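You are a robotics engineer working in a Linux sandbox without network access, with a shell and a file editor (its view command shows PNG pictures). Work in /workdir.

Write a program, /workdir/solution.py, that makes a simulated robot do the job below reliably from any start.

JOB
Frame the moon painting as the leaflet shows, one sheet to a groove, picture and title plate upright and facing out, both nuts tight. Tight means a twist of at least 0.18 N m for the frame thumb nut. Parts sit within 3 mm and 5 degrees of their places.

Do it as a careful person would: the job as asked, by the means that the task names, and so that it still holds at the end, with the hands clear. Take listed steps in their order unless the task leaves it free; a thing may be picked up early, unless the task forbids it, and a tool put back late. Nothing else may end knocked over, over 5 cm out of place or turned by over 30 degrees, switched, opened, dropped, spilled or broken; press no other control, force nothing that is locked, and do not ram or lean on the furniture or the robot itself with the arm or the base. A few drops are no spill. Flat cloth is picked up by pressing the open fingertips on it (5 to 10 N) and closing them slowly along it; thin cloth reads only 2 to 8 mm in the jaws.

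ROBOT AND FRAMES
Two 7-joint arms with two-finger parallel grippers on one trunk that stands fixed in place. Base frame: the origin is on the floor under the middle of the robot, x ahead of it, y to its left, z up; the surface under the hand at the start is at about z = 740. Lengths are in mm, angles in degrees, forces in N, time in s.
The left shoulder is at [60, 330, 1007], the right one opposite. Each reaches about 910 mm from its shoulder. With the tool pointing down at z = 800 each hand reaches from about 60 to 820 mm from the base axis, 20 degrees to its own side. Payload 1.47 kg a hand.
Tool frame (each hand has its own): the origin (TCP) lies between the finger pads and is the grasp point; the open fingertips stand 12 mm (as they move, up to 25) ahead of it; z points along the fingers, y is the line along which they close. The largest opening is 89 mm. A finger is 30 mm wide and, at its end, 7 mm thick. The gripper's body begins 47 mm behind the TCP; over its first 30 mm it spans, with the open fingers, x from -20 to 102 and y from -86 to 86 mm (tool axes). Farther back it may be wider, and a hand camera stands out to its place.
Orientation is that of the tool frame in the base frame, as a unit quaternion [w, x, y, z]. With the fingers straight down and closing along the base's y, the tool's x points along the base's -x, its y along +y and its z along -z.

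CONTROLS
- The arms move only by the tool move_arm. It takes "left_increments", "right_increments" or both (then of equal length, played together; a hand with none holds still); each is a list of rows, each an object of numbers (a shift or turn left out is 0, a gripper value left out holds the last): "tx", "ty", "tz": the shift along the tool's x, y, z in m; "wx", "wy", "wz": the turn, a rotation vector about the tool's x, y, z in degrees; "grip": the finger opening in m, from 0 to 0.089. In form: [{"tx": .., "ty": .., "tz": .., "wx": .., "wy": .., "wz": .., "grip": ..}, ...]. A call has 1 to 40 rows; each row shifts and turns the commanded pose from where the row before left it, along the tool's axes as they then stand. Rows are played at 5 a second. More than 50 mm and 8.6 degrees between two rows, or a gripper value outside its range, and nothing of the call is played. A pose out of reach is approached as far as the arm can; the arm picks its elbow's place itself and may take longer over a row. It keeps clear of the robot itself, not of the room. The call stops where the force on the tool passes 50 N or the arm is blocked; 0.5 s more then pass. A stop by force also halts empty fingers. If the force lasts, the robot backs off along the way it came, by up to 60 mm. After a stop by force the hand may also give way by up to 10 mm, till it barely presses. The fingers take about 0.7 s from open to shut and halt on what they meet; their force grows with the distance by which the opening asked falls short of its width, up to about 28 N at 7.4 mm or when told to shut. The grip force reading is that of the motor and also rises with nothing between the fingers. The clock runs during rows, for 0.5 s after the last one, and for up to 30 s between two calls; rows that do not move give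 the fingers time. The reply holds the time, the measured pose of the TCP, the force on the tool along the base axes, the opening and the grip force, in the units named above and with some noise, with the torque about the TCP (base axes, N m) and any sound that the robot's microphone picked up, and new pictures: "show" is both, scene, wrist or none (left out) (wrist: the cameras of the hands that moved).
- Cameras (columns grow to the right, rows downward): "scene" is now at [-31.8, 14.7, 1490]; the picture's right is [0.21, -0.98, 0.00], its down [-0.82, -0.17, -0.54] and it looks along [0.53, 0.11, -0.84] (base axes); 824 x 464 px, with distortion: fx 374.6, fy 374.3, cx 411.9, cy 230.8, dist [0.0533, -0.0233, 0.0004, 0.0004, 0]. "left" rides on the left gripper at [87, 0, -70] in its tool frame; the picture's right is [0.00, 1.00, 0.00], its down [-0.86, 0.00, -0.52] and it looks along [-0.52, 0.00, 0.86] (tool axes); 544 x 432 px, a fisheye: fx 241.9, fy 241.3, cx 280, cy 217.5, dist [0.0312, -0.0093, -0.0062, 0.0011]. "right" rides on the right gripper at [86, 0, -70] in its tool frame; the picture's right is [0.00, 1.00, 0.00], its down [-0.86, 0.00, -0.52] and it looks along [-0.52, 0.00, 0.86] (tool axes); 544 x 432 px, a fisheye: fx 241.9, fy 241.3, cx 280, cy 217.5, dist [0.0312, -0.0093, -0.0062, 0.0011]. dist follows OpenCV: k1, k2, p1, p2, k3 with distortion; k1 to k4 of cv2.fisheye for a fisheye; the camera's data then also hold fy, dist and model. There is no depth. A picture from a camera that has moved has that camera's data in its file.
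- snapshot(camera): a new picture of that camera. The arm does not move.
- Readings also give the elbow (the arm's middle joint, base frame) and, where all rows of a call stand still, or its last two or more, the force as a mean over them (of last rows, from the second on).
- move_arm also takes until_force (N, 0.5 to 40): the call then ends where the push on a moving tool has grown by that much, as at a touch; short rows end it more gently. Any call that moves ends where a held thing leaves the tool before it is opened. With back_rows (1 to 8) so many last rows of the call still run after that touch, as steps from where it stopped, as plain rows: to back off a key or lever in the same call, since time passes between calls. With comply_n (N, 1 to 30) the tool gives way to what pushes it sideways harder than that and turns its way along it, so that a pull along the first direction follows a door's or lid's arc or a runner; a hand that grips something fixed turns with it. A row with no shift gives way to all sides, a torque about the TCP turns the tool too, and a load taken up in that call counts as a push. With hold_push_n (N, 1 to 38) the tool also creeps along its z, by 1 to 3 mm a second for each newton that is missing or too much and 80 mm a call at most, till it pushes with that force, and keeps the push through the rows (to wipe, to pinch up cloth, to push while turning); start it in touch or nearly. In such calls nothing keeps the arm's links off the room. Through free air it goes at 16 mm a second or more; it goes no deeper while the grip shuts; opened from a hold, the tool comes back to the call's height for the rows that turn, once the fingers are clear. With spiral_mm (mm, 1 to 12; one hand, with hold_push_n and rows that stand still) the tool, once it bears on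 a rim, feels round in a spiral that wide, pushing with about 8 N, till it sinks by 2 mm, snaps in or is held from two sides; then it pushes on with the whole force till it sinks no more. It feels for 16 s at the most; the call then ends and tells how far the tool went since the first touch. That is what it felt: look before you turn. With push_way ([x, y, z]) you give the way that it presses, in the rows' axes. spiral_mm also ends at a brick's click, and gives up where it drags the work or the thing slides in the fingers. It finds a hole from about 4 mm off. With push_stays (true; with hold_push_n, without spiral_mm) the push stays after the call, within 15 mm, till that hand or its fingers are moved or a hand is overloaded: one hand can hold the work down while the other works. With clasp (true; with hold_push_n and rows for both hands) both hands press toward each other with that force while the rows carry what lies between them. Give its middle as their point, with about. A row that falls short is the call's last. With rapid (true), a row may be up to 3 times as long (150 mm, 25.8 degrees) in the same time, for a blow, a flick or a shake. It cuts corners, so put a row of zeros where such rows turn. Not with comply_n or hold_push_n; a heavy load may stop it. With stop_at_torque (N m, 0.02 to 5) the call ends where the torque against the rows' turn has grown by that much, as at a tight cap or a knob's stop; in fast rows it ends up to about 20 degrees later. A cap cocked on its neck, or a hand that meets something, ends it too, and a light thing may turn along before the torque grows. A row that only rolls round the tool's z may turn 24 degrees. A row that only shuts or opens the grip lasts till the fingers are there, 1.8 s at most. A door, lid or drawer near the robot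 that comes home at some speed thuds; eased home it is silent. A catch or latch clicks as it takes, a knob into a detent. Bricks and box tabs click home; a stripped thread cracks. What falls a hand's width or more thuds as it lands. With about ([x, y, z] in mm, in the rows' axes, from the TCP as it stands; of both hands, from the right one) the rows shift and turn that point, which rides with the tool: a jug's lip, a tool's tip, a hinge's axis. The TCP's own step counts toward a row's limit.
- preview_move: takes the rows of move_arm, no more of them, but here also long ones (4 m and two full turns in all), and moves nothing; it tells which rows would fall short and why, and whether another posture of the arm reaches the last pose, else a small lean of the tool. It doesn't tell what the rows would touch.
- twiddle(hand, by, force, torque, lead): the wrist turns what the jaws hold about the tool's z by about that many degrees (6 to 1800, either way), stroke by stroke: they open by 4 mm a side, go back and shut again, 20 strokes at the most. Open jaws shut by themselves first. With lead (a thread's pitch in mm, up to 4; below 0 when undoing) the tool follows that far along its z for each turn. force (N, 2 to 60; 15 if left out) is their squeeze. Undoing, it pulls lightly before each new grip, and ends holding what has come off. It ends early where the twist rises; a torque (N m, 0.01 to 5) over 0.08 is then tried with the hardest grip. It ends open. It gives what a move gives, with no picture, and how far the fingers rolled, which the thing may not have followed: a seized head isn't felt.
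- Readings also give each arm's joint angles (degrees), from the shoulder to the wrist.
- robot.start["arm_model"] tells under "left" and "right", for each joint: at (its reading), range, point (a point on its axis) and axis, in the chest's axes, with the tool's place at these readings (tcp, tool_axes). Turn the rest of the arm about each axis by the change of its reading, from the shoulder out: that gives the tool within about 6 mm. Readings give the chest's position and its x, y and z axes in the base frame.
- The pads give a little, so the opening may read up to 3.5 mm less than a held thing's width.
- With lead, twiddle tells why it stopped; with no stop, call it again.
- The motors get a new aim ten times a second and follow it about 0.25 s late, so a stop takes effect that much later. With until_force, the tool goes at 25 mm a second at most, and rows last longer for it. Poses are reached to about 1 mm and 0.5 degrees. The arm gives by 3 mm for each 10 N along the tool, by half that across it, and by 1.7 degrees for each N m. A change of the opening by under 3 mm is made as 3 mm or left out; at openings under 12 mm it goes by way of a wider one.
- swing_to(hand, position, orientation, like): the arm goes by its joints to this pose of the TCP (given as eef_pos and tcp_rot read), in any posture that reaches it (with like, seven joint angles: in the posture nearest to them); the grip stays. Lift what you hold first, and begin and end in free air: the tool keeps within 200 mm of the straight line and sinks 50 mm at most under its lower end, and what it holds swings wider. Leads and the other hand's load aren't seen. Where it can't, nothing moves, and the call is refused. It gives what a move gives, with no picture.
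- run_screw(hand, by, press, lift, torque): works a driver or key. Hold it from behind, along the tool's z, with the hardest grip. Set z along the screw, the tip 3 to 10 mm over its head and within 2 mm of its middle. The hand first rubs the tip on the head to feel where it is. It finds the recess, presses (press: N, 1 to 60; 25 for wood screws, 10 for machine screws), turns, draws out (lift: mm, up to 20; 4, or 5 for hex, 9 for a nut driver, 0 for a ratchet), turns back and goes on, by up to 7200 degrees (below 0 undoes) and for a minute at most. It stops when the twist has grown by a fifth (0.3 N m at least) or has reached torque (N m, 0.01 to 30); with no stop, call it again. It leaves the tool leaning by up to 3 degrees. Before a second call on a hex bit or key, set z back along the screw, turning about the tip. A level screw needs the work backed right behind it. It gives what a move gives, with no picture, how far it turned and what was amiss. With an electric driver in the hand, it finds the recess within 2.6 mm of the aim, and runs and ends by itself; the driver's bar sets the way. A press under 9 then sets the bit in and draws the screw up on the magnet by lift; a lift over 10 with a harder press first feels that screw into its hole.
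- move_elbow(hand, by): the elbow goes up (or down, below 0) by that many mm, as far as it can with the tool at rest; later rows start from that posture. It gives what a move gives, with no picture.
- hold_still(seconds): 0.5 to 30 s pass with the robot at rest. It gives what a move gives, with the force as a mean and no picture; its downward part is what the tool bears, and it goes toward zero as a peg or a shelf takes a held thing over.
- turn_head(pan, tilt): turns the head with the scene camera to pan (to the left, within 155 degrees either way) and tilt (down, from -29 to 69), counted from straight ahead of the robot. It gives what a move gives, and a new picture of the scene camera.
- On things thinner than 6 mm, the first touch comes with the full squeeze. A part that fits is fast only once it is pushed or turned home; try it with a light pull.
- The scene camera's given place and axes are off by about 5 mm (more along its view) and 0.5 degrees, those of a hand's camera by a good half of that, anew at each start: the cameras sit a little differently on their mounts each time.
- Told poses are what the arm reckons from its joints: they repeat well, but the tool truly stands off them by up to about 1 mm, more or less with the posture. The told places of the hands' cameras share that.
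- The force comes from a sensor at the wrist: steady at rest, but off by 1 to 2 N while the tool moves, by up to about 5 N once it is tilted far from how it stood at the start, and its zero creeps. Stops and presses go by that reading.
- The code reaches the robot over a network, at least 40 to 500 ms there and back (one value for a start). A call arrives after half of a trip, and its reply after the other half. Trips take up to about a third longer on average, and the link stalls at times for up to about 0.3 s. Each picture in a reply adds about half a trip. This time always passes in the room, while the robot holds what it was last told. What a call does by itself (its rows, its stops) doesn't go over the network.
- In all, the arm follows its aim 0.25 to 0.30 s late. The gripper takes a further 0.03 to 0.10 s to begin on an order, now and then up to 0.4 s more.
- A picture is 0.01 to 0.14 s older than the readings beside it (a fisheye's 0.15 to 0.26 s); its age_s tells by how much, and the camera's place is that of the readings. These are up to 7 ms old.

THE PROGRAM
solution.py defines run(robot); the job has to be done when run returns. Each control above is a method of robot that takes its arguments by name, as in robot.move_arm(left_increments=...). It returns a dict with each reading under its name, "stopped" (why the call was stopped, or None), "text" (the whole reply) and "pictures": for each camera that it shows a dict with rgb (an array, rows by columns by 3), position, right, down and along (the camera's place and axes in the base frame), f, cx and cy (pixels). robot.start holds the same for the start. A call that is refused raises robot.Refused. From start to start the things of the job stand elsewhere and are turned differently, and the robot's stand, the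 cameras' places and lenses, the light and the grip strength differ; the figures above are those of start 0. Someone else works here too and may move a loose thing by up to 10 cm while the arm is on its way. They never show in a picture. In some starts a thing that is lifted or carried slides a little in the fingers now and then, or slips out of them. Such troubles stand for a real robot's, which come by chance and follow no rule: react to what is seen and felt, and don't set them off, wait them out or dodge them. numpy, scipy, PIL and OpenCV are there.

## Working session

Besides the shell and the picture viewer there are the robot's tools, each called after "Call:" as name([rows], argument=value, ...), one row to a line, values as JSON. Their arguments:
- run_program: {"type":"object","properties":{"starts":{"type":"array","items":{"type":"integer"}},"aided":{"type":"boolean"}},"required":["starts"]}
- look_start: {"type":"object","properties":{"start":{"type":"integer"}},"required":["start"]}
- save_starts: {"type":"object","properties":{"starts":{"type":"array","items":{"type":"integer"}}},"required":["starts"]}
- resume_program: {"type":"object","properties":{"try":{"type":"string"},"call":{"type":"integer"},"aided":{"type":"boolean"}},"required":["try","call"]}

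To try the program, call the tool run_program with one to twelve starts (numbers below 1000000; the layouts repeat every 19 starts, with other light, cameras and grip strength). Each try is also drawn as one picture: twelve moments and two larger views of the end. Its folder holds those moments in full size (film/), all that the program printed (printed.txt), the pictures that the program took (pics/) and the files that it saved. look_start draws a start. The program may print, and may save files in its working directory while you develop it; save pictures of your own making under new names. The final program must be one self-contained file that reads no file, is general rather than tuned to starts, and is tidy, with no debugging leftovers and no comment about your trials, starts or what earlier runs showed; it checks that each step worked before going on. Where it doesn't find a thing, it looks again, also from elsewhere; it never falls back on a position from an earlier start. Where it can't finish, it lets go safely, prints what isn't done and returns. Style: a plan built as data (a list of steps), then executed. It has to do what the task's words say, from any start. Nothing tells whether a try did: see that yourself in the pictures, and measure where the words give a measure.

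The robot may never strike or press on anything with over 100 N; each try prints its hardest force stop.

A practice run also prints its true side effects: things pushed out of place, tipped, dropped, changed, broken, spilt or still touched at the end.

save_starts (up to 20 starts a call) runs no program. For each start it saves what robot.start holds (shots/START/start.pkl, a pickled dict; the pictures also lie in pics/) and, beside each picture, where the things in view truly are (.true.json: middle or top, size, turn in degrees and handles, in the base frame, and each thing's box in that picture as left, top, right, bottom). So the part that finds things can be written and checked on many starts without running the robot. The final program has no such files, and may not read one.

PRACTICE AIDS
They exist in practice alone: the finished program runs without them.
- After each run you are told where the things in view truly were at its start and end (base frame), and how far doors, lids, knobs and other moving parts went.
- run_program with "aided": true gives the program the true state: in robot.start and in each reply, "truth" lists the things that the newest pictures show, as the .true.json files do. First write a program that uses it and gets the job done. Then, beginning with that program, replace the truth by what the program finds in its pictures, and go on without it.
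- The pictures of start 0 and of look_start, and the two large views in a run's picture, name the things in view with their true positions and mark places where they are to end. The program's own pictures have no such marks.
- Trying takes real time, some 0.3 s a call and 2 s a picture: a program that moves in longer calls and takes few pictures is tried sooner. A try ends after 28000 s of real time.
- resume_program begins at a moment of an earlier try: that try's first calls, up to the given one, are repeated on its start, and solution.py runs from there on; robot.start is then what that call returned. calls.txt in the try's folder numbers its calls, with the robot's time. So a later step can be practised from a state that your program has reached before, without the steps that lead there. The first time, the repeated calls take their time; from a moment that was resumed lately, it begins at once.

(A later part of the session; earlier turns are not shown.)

View /tmp/m.png

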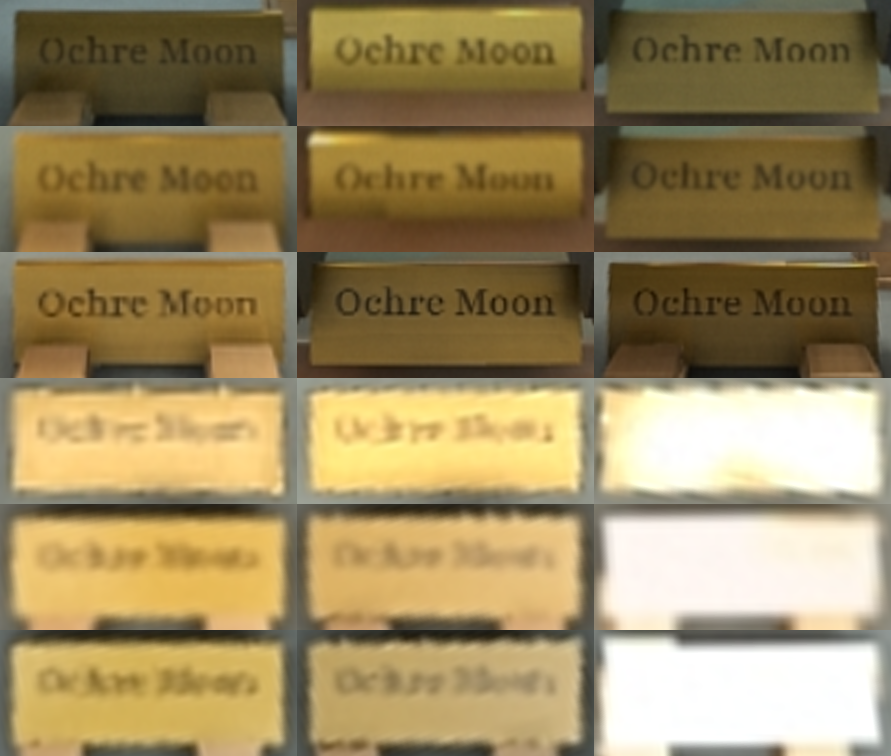

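```bash
cd /workdir && ls && ls src dev runs && wc -l src/* && cat dev/build.sh && cat src/00_head* src/10_geometry* src/20_things* src/25_gripper*
```

```text
__pycache__
dev
lay.py
pics
runs
shots
solution.py
src
start0
dev:
build.sh
cal1.pkl
cal1.py
cal2.py
drift.py
dv.py
e1.py
e2.py
e3.py
e4.py
fake.py
fing.py
geo.py
gt_0.pkl
gt_23.pkl
lg.sh
lib0.py
mont.py
scene_19.pkl
scene_20.pkl
scene_21.pkl
scene_23.pkl
scene_24.pkl
scene_25.pkl
scene_26.pkl
scene_27.pkl
scene_30.pkl
scene_33.pkl
scene_34.pkl
scene_35.pkl
t_board.py
t_cal.py
t_cal2.py
t_col.py
t_fallen.py
t_flats.py
t_leaf.py
t_maps.py
t_model.py
t_parts.py
t_plan.py
t_search.py
x_drop.py
x_log.py
x_noise.py
x_phys.py
x_phys2.py
x_phys3.py
x_probe.py
x_slip.py
x_steps.py
x_survey.py
xlib.py

runs:
002_start1
003_start1
004_start1
005_start1
006_start1
007_start0
007_start11
007_start5
008_start3
009_start3
010_start3
011_start3
012_start3
013_start3
014_start3
015_start3
016_start3
017_start3
018_start3
019_start3
020_start3
021_start19
021_start20
022_start21
022_start23
022_start24
022_start25
022_start26
022_start27
022_start30
022_start33
022_start34
022_start35
023_start3
024_start3
024_start9
025_start9
026_start3
026_start9
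027_start9
028_start9
029_start10
029_start11
029_start3
029_start9
030_start38
030_start39
030_start40
030_start42
030_start43
030_start44
030_start46
030_start50
030_start53
030_start54
031_start0
031_start10
031_start11
031_start19
031_start21
031_start23
031_start24
031_start25
031_start27
031_start3
031_start5
031_start9
032_start38
032_start43

src:
00_head.py
10_geometry.py
20_things.py
25_gripper.py
30_vision.py
35_board.py
40_search.py
45_parts.py
47_flats.py
50_hand.py
55_grasps.py
60_scene.py
70_job.py
80_steps.py
90_plan.py
   10 src/00_head.py
  168 src/10_geometry.py
  143 src/20_things.py
   31 src/25_gripper.py
  153 src/30_vision.py
   53 src/35_board.py
  104 src/40_search.py
   82 src/45_parts.py
  110 src/47_flats.py
  233 src/50_hand.py
  111 src/55_grasps.py
  251 src/60_scene.py
  385 src/70_job.py
  167 src/80_steps.py
   46 src/90_plan.py
 2047 total
#!/bin/bash
# build.sh [extra files]: concatenate the sources into solution.py
cd /workdir; cat src/*.py "$@" > solution.py; python3 -m py_compile solution.py && wc -l solution.py
"""Frame the moon painting as the leaflet shows."""

import functools
import itertools

import cv2
import numpy as np
from scipy import ndimage
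from scipy.spatial.transform import Rotation

# ---------------------------------------------------------------- geometry
# Lengths are in mm and angles in degrees. A pose is a 4 x 4 matrix.

X, Y, Z = np.eye(3)


def vec(*values):
    return np.array(values, float)


def unit(v):
    return v / (np.linalg.norm(v, axis=-1, keepdims=True) + 1e-12)


def pose(axes=None, origin=(0, 0, 0)):
    T = np.eye(4)
    if axes is not None:
        T[:3, :3] = axes
    T[:3, 3] = origin
    return T


def shift(x=0.0, y=0.0, z=0.0):
    return pose(None, (x, y, z))


def turn(axis, degrees):
    return pose(cv2.Rodrigues(np.radians(degrees) * np.asarray(axis, float))[0])


def nudge(step):
    """The pose that shifts by step[:3] and turns by the rotation vector step[3:]."""
    return pose(cv2.Rodrigues(np.radians(np.asarray(step[3:6], float)))[0], step[:3])


def inverse(T):
    return pose(T[:3, :3].T, -T[:3, :3].T @ T[:3, 3])


def place(T, points):
    return np.asarray(points, float) @ T[:3, :3].T + T[:3, 3]


def turn_vector(axes):
    return Rotation.from_matrix(axes[:3, :3]).as_rotvec(degrees=True)


def step_of(T):
    """The shift and the rotation vector of a pose."""
    return np.r_[T[:3, 3], turn_vector(T)]


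def quaternion(T):
    return np.roll(Rotation.from_matrix(T[:3, :3]).as_quat(), 1).tolist()


def distance(S, T):
    return float(np.linalg.norm(S[:3, 3] - T[:3, 3]))


def offset(S, T):
    """The distance as seen from above."""
    return float(np.linalg.norm(S[:2, 3] - T[:2, 3]))


def angle(S, T):
    return float(np.linalg.norm(turn_vector(S[:3, :3].T @ T[:3, :3])))


def wrap(degrees):
    return (degrees + 180) % 360 - 180


def heading(v):
    return np.degrees(np.arctan2(v[..., 1], v[..., 0]))


def tilt(T):
    return np.degrees(np.arccos(np.clip(T[..., 2, 2], -1, 1)))


def level(x, y, z, yaw):
    return shift(x, y, z) @ turn(Z, yaw)


def levelled(T, z=None):
    return level(T[0, 3], T[1, 3], T[2, 3] if z is None else z, heading(T[:3, 0]))


def raised(T, height):
    return shift(z=height) @ T


def ramp(values, none, full):
    return np.clip((values - none) / (full - none), 0, 1)


def grid(*axes):
    return np.stack(np.meshgrid(*axes, indexing='ij'), -1).astype(float)


class Box:
    """A cuboid from low to high in the frame T."""

    def __init__(self, low, high, T=None):
        self.low, self.high = np.minimum(low, high).astype(float), np.maximum(low, high).astype(float)
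        self.T = np.eye(4) if T is None else T

    @property
    def middle(self):
        return self.T @ shift(*(self.low + self.high) / 2)

    @property
    def half(self):
        return (self.high - self.low) / 2

    def at(self, T):
        return Box(self.low, self.high, T @ self.T)

    def grown(self, margin):
        return Box(self.low - margin, self.high + margin, self.T)

    def local(self, points):
        return (points - self.T[:3, 3]) @ self.T[:3, :3]

    def gap(self, points):
        """Distance of each point from the box, below zero inside it."""
        q = self.local(points)
        d = np.maximum(self.low - q, q - self.high)
        return np.linalg.norm(np.maximum(d, 0), axis=-1) + np.minimum(d.max(-1), 0)

    def hides(self, eye, points, slack=1.5):
        """Whether the box lies between the eye and each point."""
        start = self.local(eye)
        ray = self.local(points) - start
        ray = np.where(np.abs(ray) < 1e-9, 1e-9, ray)
        a, b = (self.low - start) / ray, (self.high - start) / ray
        enter, leave = np.minimum(a, b).max(-1), np.maximum(a, b).min(-1)
        return (enter < leave) & (leave > 0) & (enter < 1 - slack / np.linalg.norm(ray, axis=-1))

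    def skin(self, spacing):
        """Points all over the box's faces."""
        counts = np.maximum(2, np.ceil((self.high - self.low) / spacing).astype(int) + 1)
        points = grid(*[np.linspace(a, b, n) for a, b, n in zip(self.low, self.high, counts)]).reshape(-1, 3)
        outer = (np.isclose(points, self.low) | np.isclose(points, self.high)).any(1)
        return place(self.T, points[outer])


def clearance(poses, boxes, obstacles, enough=30.0):
    """For each pose, the least gap between the boxes that ride on it and the obstacles."""
    gaps = np.full(len(poses), enough)
    mine, my_half = np.asarray(poses)[:, None] @ [box.middle for box in boxes], np.array([box.half for box in boxes])
    theirs, their_half = np.array([box.middle for box in obstacles]), np.array([box.half for box in obstacles])
    my_span = (np.abs(mine[..., :3, :3]) * my_half[:, None]).sum(-1)
    their_span = (np.abs(theirs[:, :3, :3]) * their_half[:, None]).sum(-1)
    apart = np.abs(mine[:, :, None, :3, 3] - theirs[:, :3, 3]) - my_span[:, :, None] - their_span
    i, j, k = np.nonzero(apart.max(-1) < enough)
    a, b = mine[i, j, :3, :3].transpose(0, 2, 1), theirs[k, :3, :3].transpose(0, 2, 1)
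    across = np.cross(a[:, :, None], b[:, None]).reshape(-1, 9, 3)
    across = np.where(np.linalg.norm(across, axis=2, keepdims=True) > 1e-3, unit(across), Z)
    ways = np.concatenate([a, b, across], 1)
    gap = (np.abs(ways @ (mine[i, j, :3, 3] - theirs[k, :3, 3])[..., None])
           - np.abs(ways @ a.transpose(0, 2, 1)) @ my_half[j, :, None]
           - np.abs(ways @ b.transpose(0, 2, 1)) @ their_half[k, :, None])
    np.minimum.at(gaps, i, gap.max((1, 2), initial=-np.inf))
    return gaps


# ---------------------------------------------------------------- edge models

class Edges:
    """Points on the edges of a thing, with the edge's direction and the normals of its two faces.

    A point with two normals counts where it lies on the outline, one with a single normal (a rim,
    a mark) wherever its face is seen.
    """

    def __init__(self, rows=()):
        self.rows = np.vstack([np.zeros((0, 12)), *rows])
        self.points = self.rows[:, :3]

    def __add__(self, other):
        return Edges([self.rows, other.rows])

    def at(self, T):
        rows = (self.rows.reshape(-1, 3) @ T[:3, :3].T).reshape(-1, 12)
        rows[:, :3] += T[:3, 3]
        return Edges([rows])

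    def where(self, test):
        return Edges([self.rows[test(*self.points.T)]])

    def seen_from(self, eye):
        points, along, first, second = np.split(self.rows, 4, axis=1)
        sight = unit(eye - points)
        a, b = (first * sight).sum(1), (second * sight).sum(1)
        keep = np.where(second.any(1), (a > 0) != (b > 0), a > 0.2)
        return points[keep], along[keep]


def line(start, end, spacing, first, second=(0, 0, 0), trim=1.5):
    start, end = np.asarray(start, float), np.asarray(end, float)
    length = np.linalg.norm(end - start)
    steps = np.linspace(trim, length - trim, max(2, int(length / spacing))) / length
    rest = np.tile(np.r_[unit(end - start), first, second], (len(steps), 1))
    return Edges([np.c_[start + steps[:, None] * (end - start), rest]])


def rim(x, y, z, half_x, half_y, spacing):
    corners = [vec(x + a * half_x, y + b * half_y, z) for a, b in ((-1, -1), (1, -1), (1, 1), (-1, 1))]
    return sum((line(corners[i - 1], corners[i], spacing, Z) for i in range(4)), Edges())


def circle(x, y, z, radius, count, outline=False):
    """A level circle: a mark on a face, or with outline the edge of a cylinder's end."""
    angles = np.linspace(0, 2 * np.pi, count, endpoint=False)
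    out = np.c_[np.cos(angles), np.sin(angles), 0 * angles]
    return Edges([np.c_[vec(x, y, z) + radius * out, np.cross(Z, out), np.tile(Z, (count, 1)), out * outline]])


def post(x, y, low, high, radius, spacing):
    """The outline of an upright cylinder."""
    out = [turn(Z, yaw)[:3, 0] for yaw in range(0, 360, 15)]
    feet = [vec(x, y, 0) + radius * unit(out[i - 1] + out[i]) for i in range(len(out))]
    return sum((line(foot + low * Z, foot + high * Z, spacing, out[i - 1], out[i]) for i, foot in enumerate(feet)), Edges())


def both_ends(edges):
    """The edges of a thing's top, and the same at its bottom."""
    return edges + edges.at(np.diag([1, 1, -1, 1]))


def box_edges(box, spacing):
    edges, ends = Edges(), (box.low, box.high)
    for i in range(3):
        j, k = (i + 1) % 3, (i + 2) % 3
        if box.high[i] - box.low[i] < 4:
            continue
        for a, b in itertools.product((0, 1), repeat=2):
            start, end = box.low.copy(), box.high.copy()
            start[j] = end[j] = ends[a][j]
            start[k] = end[k] = ends[b][k]
            edges += line(start, end, spacing, np.eye(3)[j] * (2 * a - 1), np.eye(3)[k] * (2 * b - 1))
    return edges.at(box.T)


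class Shape(Box):
    """A kind of thing: its box, the edges that pictures show of it, and a few points on its outline."""

    def __init__(self, box, edges, outline=None):
        super().__init__(box.low, box.high, box.T)
        self.edges, self.outline = edges, outline or box_edges(box, box.half.sum() / 5)


def centred(*size):
    return Box(-vec(*size) / 2, vec(*size) / 2)


def lowest(shape, T):
    return (T[..., 2, :3] @ shape.outline.points.T).min(-1) + T[..., 2, 3]


def highest(shape, T):
    return (T[..., 2, :3] @ shape.outline.points.T).max(-1) + T[..., 2, 3]


# ---------------------------------------------------------------- the things of the job
# The board's frame lies in the middle of its top, x away from the robot and z up. The foot's and the
# leaflet's lie on their bases, with the same axes. The other parts have theirs in their middles.

class Stand:
    """Two slotted blocks on the board that hold a flat thing on edge. Its frame lies on the slots' floor."""

    FLOOR = 4.0

    def __init__(self, x, y, apart, depth):
        self.T, self.depth = shift(x, y, self.FLOOR), depth
        self.boxes = [Box((-15.5, at - 7, -self.FLOOR), (15.5, at + 7, depth), self.T) for at in (apart, -apart)]
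        self.edges = sum((rim(side, at, depth, 7, 7, 2) for side in (8.5, -8.5) for at in (apart, -apart)), Edges())


TABLE_HEIGHT = 740.0
BOARD = Shape(Box((-160, -400, -12), (160, 400, 0)), rim(0, 0, 0, 160, 400, 12))
SHEET_STANDS = [Stand(x, y, 50, 11) for x in (60, -40) for y in (290, -290)]
PLATE_STAND = Stand(-115, -190, 20, 5)
FIXTURES = ([box for stand in (*SHEET_STANDS, PLATE_STAND) for box in stand.boxes]
            + [Box((102, y - 3, 0), (108, y + 3, 22)) for y in (170, -170)])
LEAFLET = Shape(Box((0, -210, 0), (3, 210, 297), turn(Y, 27)), None)

FOOT_ON_BOARD, FOOT_TOP, SIDE_TOP = shift(30), 21.5, 128.0
FRAME_X, ROD_Y, ROD_TOP, POCKET_Y = 8.0, 83.8, 153.0, 81.8
SLOT_X, FLOOR = -32.1, 16.0                         # pockets and slot have their floor at the same height
GROOVES = (9.75, 3.25, -3.25, -9.75)                # from the back of the frame to its front
FOOT = Shape(Box((-45, -110, 0), (45, 110, FOOT_TOP)),
             rim(0, 0, FOOT_TOP, 44.85, 109.9, 4) + rim(SLOT_X, 0, FOOT_TOP, 1.75, 31.25, 4).where(lambda x, y, z: abs(y) < 31))
FRAME_EDGES = sum((post(FRAME_X, y, 80, ROD_TOP, 2.5, 3) for y in (ROD_Y, -ROD_Y)), FOOT.edges)
RODS = [Box((FRAME_X - 3, y - 3, FLOOR), (FRAME_X + 3, y + 3, ROD_TOP)) for y in (ROD_Y, -ROD_Y)]

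# A side has its grooves toward +x and their mouths at +z. The sheets and the plate face toward -x.
SIDE = Shape(centred(25, 36, 112), both_ends(circle(-2, 0, 56, 3.5, 16))
             + box_edges(centred(25, 36, 112), 3).where(lambda x, y, z: (x < 12) | (abs(y) > 13)))
SHEET = Shape(centred(2, 148, 105), box_edges(centred(2, 148, 105), 5))
RAIL = Shape(centred(40, 196, 14),
             both_ends(rim(0, 0, 7, 19.9, 97.9, 4) + circle(0, ROD_Y, 7, 2.9, 16) + circle(0, -ROD_Y, 7, 2.9, 16)))
NUT = Shape(centred(26, 26, 14), both_ends(circle(0, 0, 7, 12.5, 32) + circle(0, 0, 7, 2.45, 12)),
            both_ends(circle(0, 0, 7, 13, 14, outline=True)))
PLATE = Shape(centred(2, 60, 22), box_edges(centred(2, 60, 22), 2))

STANDS = {SHEET: SHEET_STANDS, PLATE: [PLATE_STAND]}        # the flat things, and where they can stand


# ---------------------------------------------------------------- the gripper

GRIPPER_BODY = [Box((-31, -56, -150), (31, 56, -47)),           # the housing
                Box((-59, -20, -140), (-25, 20, -76)),          # the cable's plug
                Box((25, -24, -115), (111, 24, -62)),           # the camera
                Box((-50, -50, -205), (50, 50, -110)),          # the wrist
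                Box((-105, -105, -300), (105, 105, -205))]      # wherever the forearm may join it


def tip_reach(opening):
    """How far the fingertips stand ahead of the TCP."""
    return float(np.interp(opening, (0, 20, 36, 50, 70, 89), (24.2, 25.2, 24.8, 23.0, 18.7, 12.6)))


def finger_boxes(opening):
    """Boxes round both fingers and their links, in the tool's frame."""
    half, tip = opening / 2, tip_reach(opening)
    knuckle = min(half + 52, 87)
    boxes = []
    for side in (1, -1):
        boxes.append(Box((-15, side * half, tip - 44), (15, side * (half + 7.5), tip)))
        boxes.append(Box((-9, side * half, tip - 44), (9, side * (half + 14), tip - 9)))
        boxes.append(Box((-12, side * half, -47), (12, side * (half + 27), tip - 33)))
        boxes.append(Box((-12, side * min(half, 22), -77), (12, side * knuckle, -30)))
    return boxes


def gripper_boxes(opening):
    return GRIPPER_BODY + finger_boxes(opening)
```

```bash
cd /workdir && cat src/30_vision* src/35_board* src/40_search*
```

```text
# ---------------------------------------------------------------- pictures and the edge fit

class View:
    """A picture with its camera. For a hand's camera, tool is the hand's pose and mount the camera's on it."""

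    def __init__(self, picture, mount=None, opening=None):
        self.picture = picture
        axes = np.array([picture['right'], picture['down'], picture['along']], float).T
        self.told = pose(Rotation.from_matrix(axes).as_matrix(), picture['position'])
        self.mount, self.opening = mount, opening
        self.tool = None if mount is None else self.told @ inverse(mount.told)
        self.rgb = np.ascontiguousarray(picture['rgb'], np.uint8)
        self.lab = cv2.cvtColor(self.rgb.astype(np.float32) / 255, cv2.COLOR_RGB2Lab)
        self.valid = self.clear_pixels()
        self.blockers = [] if mount is None else [box.at(self.tool) for box in finger_boxes(opening)]

    @property
    def camera(self):
        return self.told if self.mount is None else self.told @ self.mount.error

    @property
    def eye(self):
        return self.camera[:3, 3]

    def clear_pixels(self):
        """The pixels that show the room: inside the lens's circle and not on the gripper's body."""
        height, width = self.rgb.shape[:2]
        v, u = np.mgrid[:height, :width]
        clear = (u > 2) & (v > 2) & (u < width - 3) & (v < height - 3)
        if self.mount is not None:
            clear &= np.hypot(u - self.picture['cx'], v - self.picture['cy']) < 1.08 * self.picture['f']
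            clear &= v < self.picture['cy'] + 0.58 * self.picture['f']
        return clear.astype(np.uint8)

    def pixels(self, q):
        """Where points given in the camera's frame lie in the picture."""
        p, k = self.picture, self.picture['dist']
        if p['model'] == 'fisheye':
            r = np.hypot(q[..., 0], q[..., 1]) + 1e-9
            theta = np.minimum(np.arctan2(r, q[..., 2]), 1.45)
            t = theta * theta
            scale = theta * (1 + t * (k[0] + t * (k[1] + t * (k[2] + t * k[3])))) / r
            x, y = q[..., 0] * scale, q[..., 1] * scale
        else:
            depth = np.maximum(q[..., 2], 1.0)
            a, b = np.clip(q[..., 0] / depth, -1.6, 1.6), np.clip(q[..., 1] / depth, -1.2, 1.2)
            t = a * a + b * b
            scale = 1 + t * (k[0] + t * (k[1] + t * k[4]))
            x = a * scale + 2 * k[2] * a * b + k[3] * (t + 2 * a * a)
            y = b * scale + k[2] * (t + 2 * b * b) + 2 * k[3] * a * b
        return np.stack([p['f'] * x + p['cx'], p['fy'] * y + p['cy']], -1)

    def project(self, points):
        return self.pixels(place(inverse(self.camera), points))

    def without(self, boxes):
        """A mask of the pixels that show neither the fingers nor any of the boxes."""
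        clear = self.valid.copy()
        for box in (*self.blockers, *boxes):
            outline = self.project(box.grown(1).skin(max(8.0, box.half.max() / 4)))
            cv2.fillConvexPoly(clear, cv2.convexHull(outline.round().astype(np.int32)), 0)
        return clear

    def shows(self, points, blockers=()):
        """Which of the points lie in plain view."""
        seen = sample(self.valid, self.project(points), cv2.INTER_NEAREST) > 0
        for box in (*self.blockers, *blockers):
            seen &= ~box.hides(self.eye, points)
        return seen


class Mount:
    """Where a hand's camera is told to sit on the tool, and by how much it is found to be off."""

    def __init__(self, tool, picture):
        self.told = inverse(tool) @ View(picture).told
        self.error = np.eye(4)


def sample(image, pixels, method=cv2.INTER_LINEAR):
    """The image's values at any array of pixel positions, zero outside it."""
    shape, width = pixels.shape[:-1], 1024
    flat = pixels.reshape(-1, 2).astype(np.float32)
    padded = np.vstack([flat, np.zeros((width - len(flat) % width, 2), np.float32)])
    values = cv2.remap(image, padded.reshape(-1, width, 2), None, method)
    return values.reshape(-1, *image.shape[2:])[:len(flat)].reshape(shape + image.shape[2:])


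class Term:
    """Edges to be matched in one view. where(x) is the thing's pose in the camera's frame for the unknowns x."""

    def __init__(self, view, edges, where, blockers=(), weight=1.0, colour=(1.0, 2.0, 1.5), least=1.0):
        self.view, self.edges, self.where, self.blockers = view, edges, where, blockers
        self.weight, self.colour, self.least = weight, np.float32(colour), least
        self.points = self.normals = self.found = self.strength = None

    def match(self, x, reach):
        """Look for the picture's edge across each model edge, up to reach pixels away."""
        view, T = self.view, self.where(x)
        points, along = self.edges.seen_from(inverse(T)[:3, 3])
        keep = view.shows(place(view.camera @ T, points), self.blockers)
        self.points, along = points[keep], along[keep]
        centres = view.pixels(place(T, self.points))
        along = unit(view.pixels(place(T, self.points + 0.2 * along)) - centres)
        self.normals = along[:, ::-1] * (1, -1)
        steps = np.arange(-reach - 1.0, reach + 1.01, 0.5)
        spots = centres[:, None] + steps[:, None] * self.normals[:, None]
        profile = sum(sample(view.lab, spots + d * along[:, None]) for d in (-1.5, -0.5, 0.5, 1.5)) / 4
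        slope = np.linalg.norm((profile[:, 3:] - profile[:, :-3]) * self.colour, axis=2) / 1.5
        slope = np.concatenate([slope[:, :1], (slope[:, 1:] + slope[:, :-1]) / 2, slope[:, -1:]], 1)
        steps = steps[1:-1]
        peak = (slope[:, 1:-1] >= slope[:, :-2]) & (slope[:, 1:-1] > slope[:, 2:])
        merit = peak * np.minimum(slope[:, 1:-1], 8 + 0.2 * slope[:, 1:-1]) / (1 + (steps[1:-1] / reach) ** 2)
        best, rows = merit.argmax(1) + 1, np.arange(len(centres))
        before, at, after = (slope[rows, best + d] for d in (-1, 0, 1))
        offset = steps[best] + 0.25 * np.clip((before - after) / np.minimum(before - 2 * at + after, -1e-6), -1, 1)
        self.found = centres + offset[:, None] * self.normals
        self.strength = np.clip((at - self.least) / (3 * self.least), 0, 1) * (merit.max(1, initial=0) > 0)

    def misses(self, x):
        return ((self.view.pixels(place(self.where(x), self.points)) - self.found) * self.normals).sum(1)


class Fit:
    """The unknowns x that lay the terms' edges on those of the pictures. spread is their likely size."""

    def __init__(self, terms, spread, reaches=(8, 5, 3, 2, 2)):
        spread = np.asarray(spread, float)
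        self.terms, self.x = terms, np.zeros(len(spread))
        for reach in reaches:
            for term in terms:
                term.match(self.x, reach)
            slopes = np.vstack([self.slopes(term) for term in terms])
            trust = np.concatenate([term.strength * term.weight for term in terms])
            misses, start = np.concatenate([term.misses(self.x) for term in terms]), self.x
            for scale in (0.6 * reach, 0.35 * reach, 0.25 * reach, 0.25 * reach):
                weights = trust / (1 + ((misses + slopes @ (self.x - start)) / scale) ** 2) ** 2 / (1 + scale) ** 2
                normal = slopes.T @ (slopes * weights[:, None]) + np.diag(spread ** -2.0)
                self.x = start - np.linalg.solve(normal, slopes.T @ (weights * misses) + start / spread ** 2)
        self.doubt = np.sqrt(np.diag(np.linalg.inv(normal)))
        self.hits = [term.strength * (np.abs(term.misses(self.x)) < 0.9) for term in terms]
        self.count = sum(len(hits) for hits in self.hits)
        self.support = float(sum(hits.sum() for hits in self.hits) / max(self.count, 1))

    def slopes(self, term):
        base, T = term.misses(self.x), term.where(self.x)
        slopes = np.zeros((len(base), len(self.x)))
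        for i, step in enumerate(np.eye(len(self.x)) * 0.01):
            if not np.array_equal(term.where(self.x + step), T):
                slopes[:, i] = (term.misses(self.x + step) - base) / 0.01
        return slopes


# ---------------------------------------------------------------- finding the board

def find_board(views):
    """The board's rough pose: the rectangle that is least warm against the table round it. None if there is none."""
    points = grid(np.arange(-100, 1000, 4), np.arange(-900, 1000, 4), [TABLE_HEIGHT - BOARD.low[2]])[:, :, 0]
    total, count = np.zeros((2, *points.shape[:2]), np.float32)
    for view in views:
        rgb = sample(view.rgb, view.project(points)) + 4.0
        seen = view.shows(points)
        total += seen * np.clip((rgb[..., 0] - rgb[..., 2]) / rgb.sum(2), -0.05, 0.25)
        count += seen
    patch = grid(np.arange(-400, 401, 4), np.arange(-460, 461, 4), [0])[:, :, 0]
    best = (0.04, None)
    for yaw in range(-30, 31):
        off = (np.abs(place(turn(Z, -yaw), patch)) - BOARD.half)[..., :2].max(2)
        rings = [np.float32((off * side > 2) & (off * side < 16)) for side in (1, -1)]
        (outside, seen_out), (inside, seen_in) = (
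            [cv2.filter2D(np.float32(plan), -1, ring / ring.sum(), borderType=cv2.BORDER_CONSTANT)
             for plan in (total / np.maximum(count, 1), count > 0)] for ring in rings)
        score = (outside / (seen_out + 0.01) - inside / (seen_in + 0.01)) * np.minimum(seen_out, seen_in)
        where = np.unravel_index(score.argmax(), score.shape)
        if score[where] > best[0]:
            best = (score[where], level(*points[where], yaw))
    return best[1]


def calibrate(views, board):
    """Fit the board, the foot and the mounts of the hand cameras to the views. Gives the two poses and the support."""
    mounts = list(dict.fromkeys(view.mount for view in views))
    first_view = 7 + 6 * len(mounts)

    def camera(x, number):
        view = views[number]
        own, slip = 7 + 6 * mounts.index(view.mount), first_view + 3 * number
        return shift(*x[slip:slip + 3]) @ view.camera @ nudge(x[own:own + 6])

    foot = board @ FOOT_ON_BOARD
    for reaches in ((14, 10, 6, 4), (8, 5, 3), (3, 2, 2)):
        standing = [FOOT.at(foot)] + [SHEET.at(board @ stand.T @ shift(z=52)).grown(5) for stand in SHEET_STANDS]
        terms = []
        for number, view in enumerate(views):
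            terms.append(Term(view, BOARD.edges, lambda x, n=number: inverse(camera(x, n)) @ board @ level(*x[:4]), standing))
            if reaches[0] < 10:
                terms.append(Term(view, FOOT.edges, lambda x, n=number: inverse(camera(x, n)) @ foot @ level(*x[4:6], x[2], x[6]),
                                  standing[1:]))
        fit = Fit(terms, [10, 10, 4, 2, 5, 5, 2] + [3, 3, 3, 0.4, 0.4, 0.4] * len(mounts) + [0.7] * 3 * len(views), reaches)
        for number, mount in enumerate(mounts):
            mount.error = mount.error @ nudge(fit.x[7 + 6 * number:13 + 6 * number])
        board = board @ level(*fit.x[:4])
        foot = board @ FOOT_ON_BOARD if reaches[0] >= 10 else foot @ level(*fit.x[4:6], fit.x[2], fit.x[6])
    return board, foot, fit.support


# ---------------------------------------------------------------- searching for loose things by colour

def tints(view, board):
    """Each pixel's redness, yellowness and lightness, relative to the board's colour in this picture."""
    points = place(board, grid(np.arange(-150, 151, 10), np.arange(-390, 391, 10), [0]).reshape(-1, 3))
    logs = np.log(cv2.GaussianBlur(view.rgb.astype(np.float32), (0, 0), 0.6) + 6)
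    seen = sample(logs, view.project(points[view.shows(points)]))
    if len(seen) < 20:
        seen = logs[view.valid > 0]
    warmth = seen[:, 0] - seen[:, 1]
    red, green, blue = np.moveaxis(logs - np.median(seen[warmth <= np.percentile(warmth, 60)], 0), 2, 0)
    return red - green, green - blue, green


def walnut(redness, yellowness, lightness):
    brown = ramp(redness, 0.06, 0.13) * ramp(redness - yellowness, -0.05, 0.01) * ramp(lightness, 0.25, 0.08)
    return np.maximum(brown, ramp(lightness, -0.8, -1.2) * ramp(redness, 0.0, 0.08))


def brass(redness, yellowness, lightness):
    return np.maximum(ramp(yellowness - 1.5 * redness, 0.04, 0.2), 0.6 * ramp(lightness - redness, 0.4, 0.55))


def paper(redness, yellowness, lightness):
    return ramp(lightness, 0.05, 0.25) * ramp(redness + yellowness, 0.33, 0.24)


class Search:
    """Where a colour shows in the views. The known boxes are left out, and nothing can lie in a solid one."""

    def __init__(self, views, colour, board, known=(), solid=()):
        self.views, self.board, self.known, self.maps = views, board, [*known, *solid], []
        self.chance = np.random.default_rng(0)
        for view in views:
            clear = view.without(known)
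            self.maps.append(np.dstack([colour(*tints(view, board)) * clear, clear]).astype(np.float32))

    def share(self, points):
        """For each point, the share of the views that show the colour there."""
        total = sum(sample(image, view.project(points)) for view, image in zip(self.views, self.maps))
        return total[..., 0] / (total[..., 1] + 0.3)

    def contrast(self, edges, poses, depth):
        """For each pose of a shape, how much more of the colour lies just inside its outline than outside."""
        points, _, first, second = np.split(edges.rows, 4, axis=1)
        out = depth * unit(first + second)
        turns, centres = poses[:, :3, :3], poses[:, :3, 3]
        probes = np.float32(np.stack([points - out, points + out])[:, None] @ turns.transpose(0, 2, 1) + centres[:, None])
        total, count = np.zeros((2, len(poses)))
        for view, image in zip(self.views, self.maps):
            eyes = ((view.eye - centres)[:, None] @ turns)[:, 0]
            a, b = (eyes @ normal.T > (normal * points).sum(1) for normal in (first, second))
            i, j = np.nonzero(a != b)
            inside, outside = sample(image, view.project(probes[:, i, j]))
            weight = inside[:, 1] * (200 / np.linalg.norm(eyes, axis=1))[i]
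            total += np.bincount(i, weight * (inside[:, 0] - outside[:, 0] - 0.3 * (1 - outside[:, 1])), len(poses))
            count += np.bincount(i, weight, len(poses))
        return total / (count + 0.25 * len(points))

    def climb(self, shape, poses, spread, depth):
        """The pose of most contrast that random steps from these lead to, with that contrast."""
        def merits(depth):
            overlap = -clearance(poses, [shape], self.known, 0) if self.known else 0
            return self.contrast(shape.outline, poses, depth) - ramp(overlap, 4, 20)

        for scale in (1.0, 0.8, 0.6, 0.45, 0.3, 0.2, 0.15):
            poses = poses[np.repeat(np.argsort(-merits(max(depth * scale, 2.5)))[:int(3 + 22 * scale)], 16)]
            steps = self.chance.normal(0, scale, (len(poses), 6)) * spread * (np.arange(len(poses)) % 16 > 0)[:, None]
            poses = poses @ [nudge(step) for step in steps]
        scores = merits(2.5)
        return float(scores.max()), poses[scores.argmax()]

    def best_poses(self, shape, region, count):
        """Poses of a shape near the places in the region that are fullest of the colour, the best first."""
        half = shape.half
        cell, levers = 0.7 * min(half.min(), 6.0), np.sqrt(half @ half - half ** 2)
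        points = place(region.T, grid(*[np.arange(a, b, cell) for a, b in zip(region.low, region.high)]))
        weights = ndimage.uniform_filter(self.share(points) ** 4, 3).astype(float).clip(0)
        for box in self.known:
            weights[weights > 0] *= box.gap(points[weights > 0]) > 5
        found = []
        while len(found) < count and weights.max() > 0.03:
            away = np.linalg.norm(points - points[np.unravel_index(weights.argmax(), weights.shape)], axis=-1)
            near = away < half.max() + 10
            poses = np.tile(np.eye(4), (1500, 1, 1))
            poses[:, :3, 3] = self.chance.choice(points[near], 1500, p=weights[near] / weights[near].sum())
            poses[:, :3, :3] = Rotation.random(1500, self.chance).as_matrix()
            for up, resting in enumerate(np.split(poses[:600], 3)):
                yaws = Rotation.from_rotvec(self.chance.uniform(0, 6.3, (200, 1)) * Z).as_matrix()
                resting[:, :3, :3] = yaws @ np.roll(np.eye(3), 2 - up, 0)
                resting[:, 2, 3] = self.board[2, 3] + half[up]
            found.append(self.climb(shape, poses, np.r_[2 + half / 7, 290 / levers], min(0.6 * half.min(), 6.0)))
            weights[(shape.at(found[-1][1]).gap(points) < 12) | (away < 20)] = 0
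        return sorted(found, key=lambda entry: -entry[0])


def find_leaflet(views, board):
    """The pose of the leaflet, which stands beyond the board. None if it is not seen."""
    search = Search(views, paper, board)
    places = grid(np.arange(170, 430, 20), np.arange(-300, 301, 30), [BOARD.low[2]], np.arange(-40, 41, 10)).reshape(-1, 4)
    score, T = search.climb(LEAFLET, board @ [level(*where) for where in places], vec(8, 12, 0, 0, 0, 4), 20)
    return T if score > 0.15 else None
```

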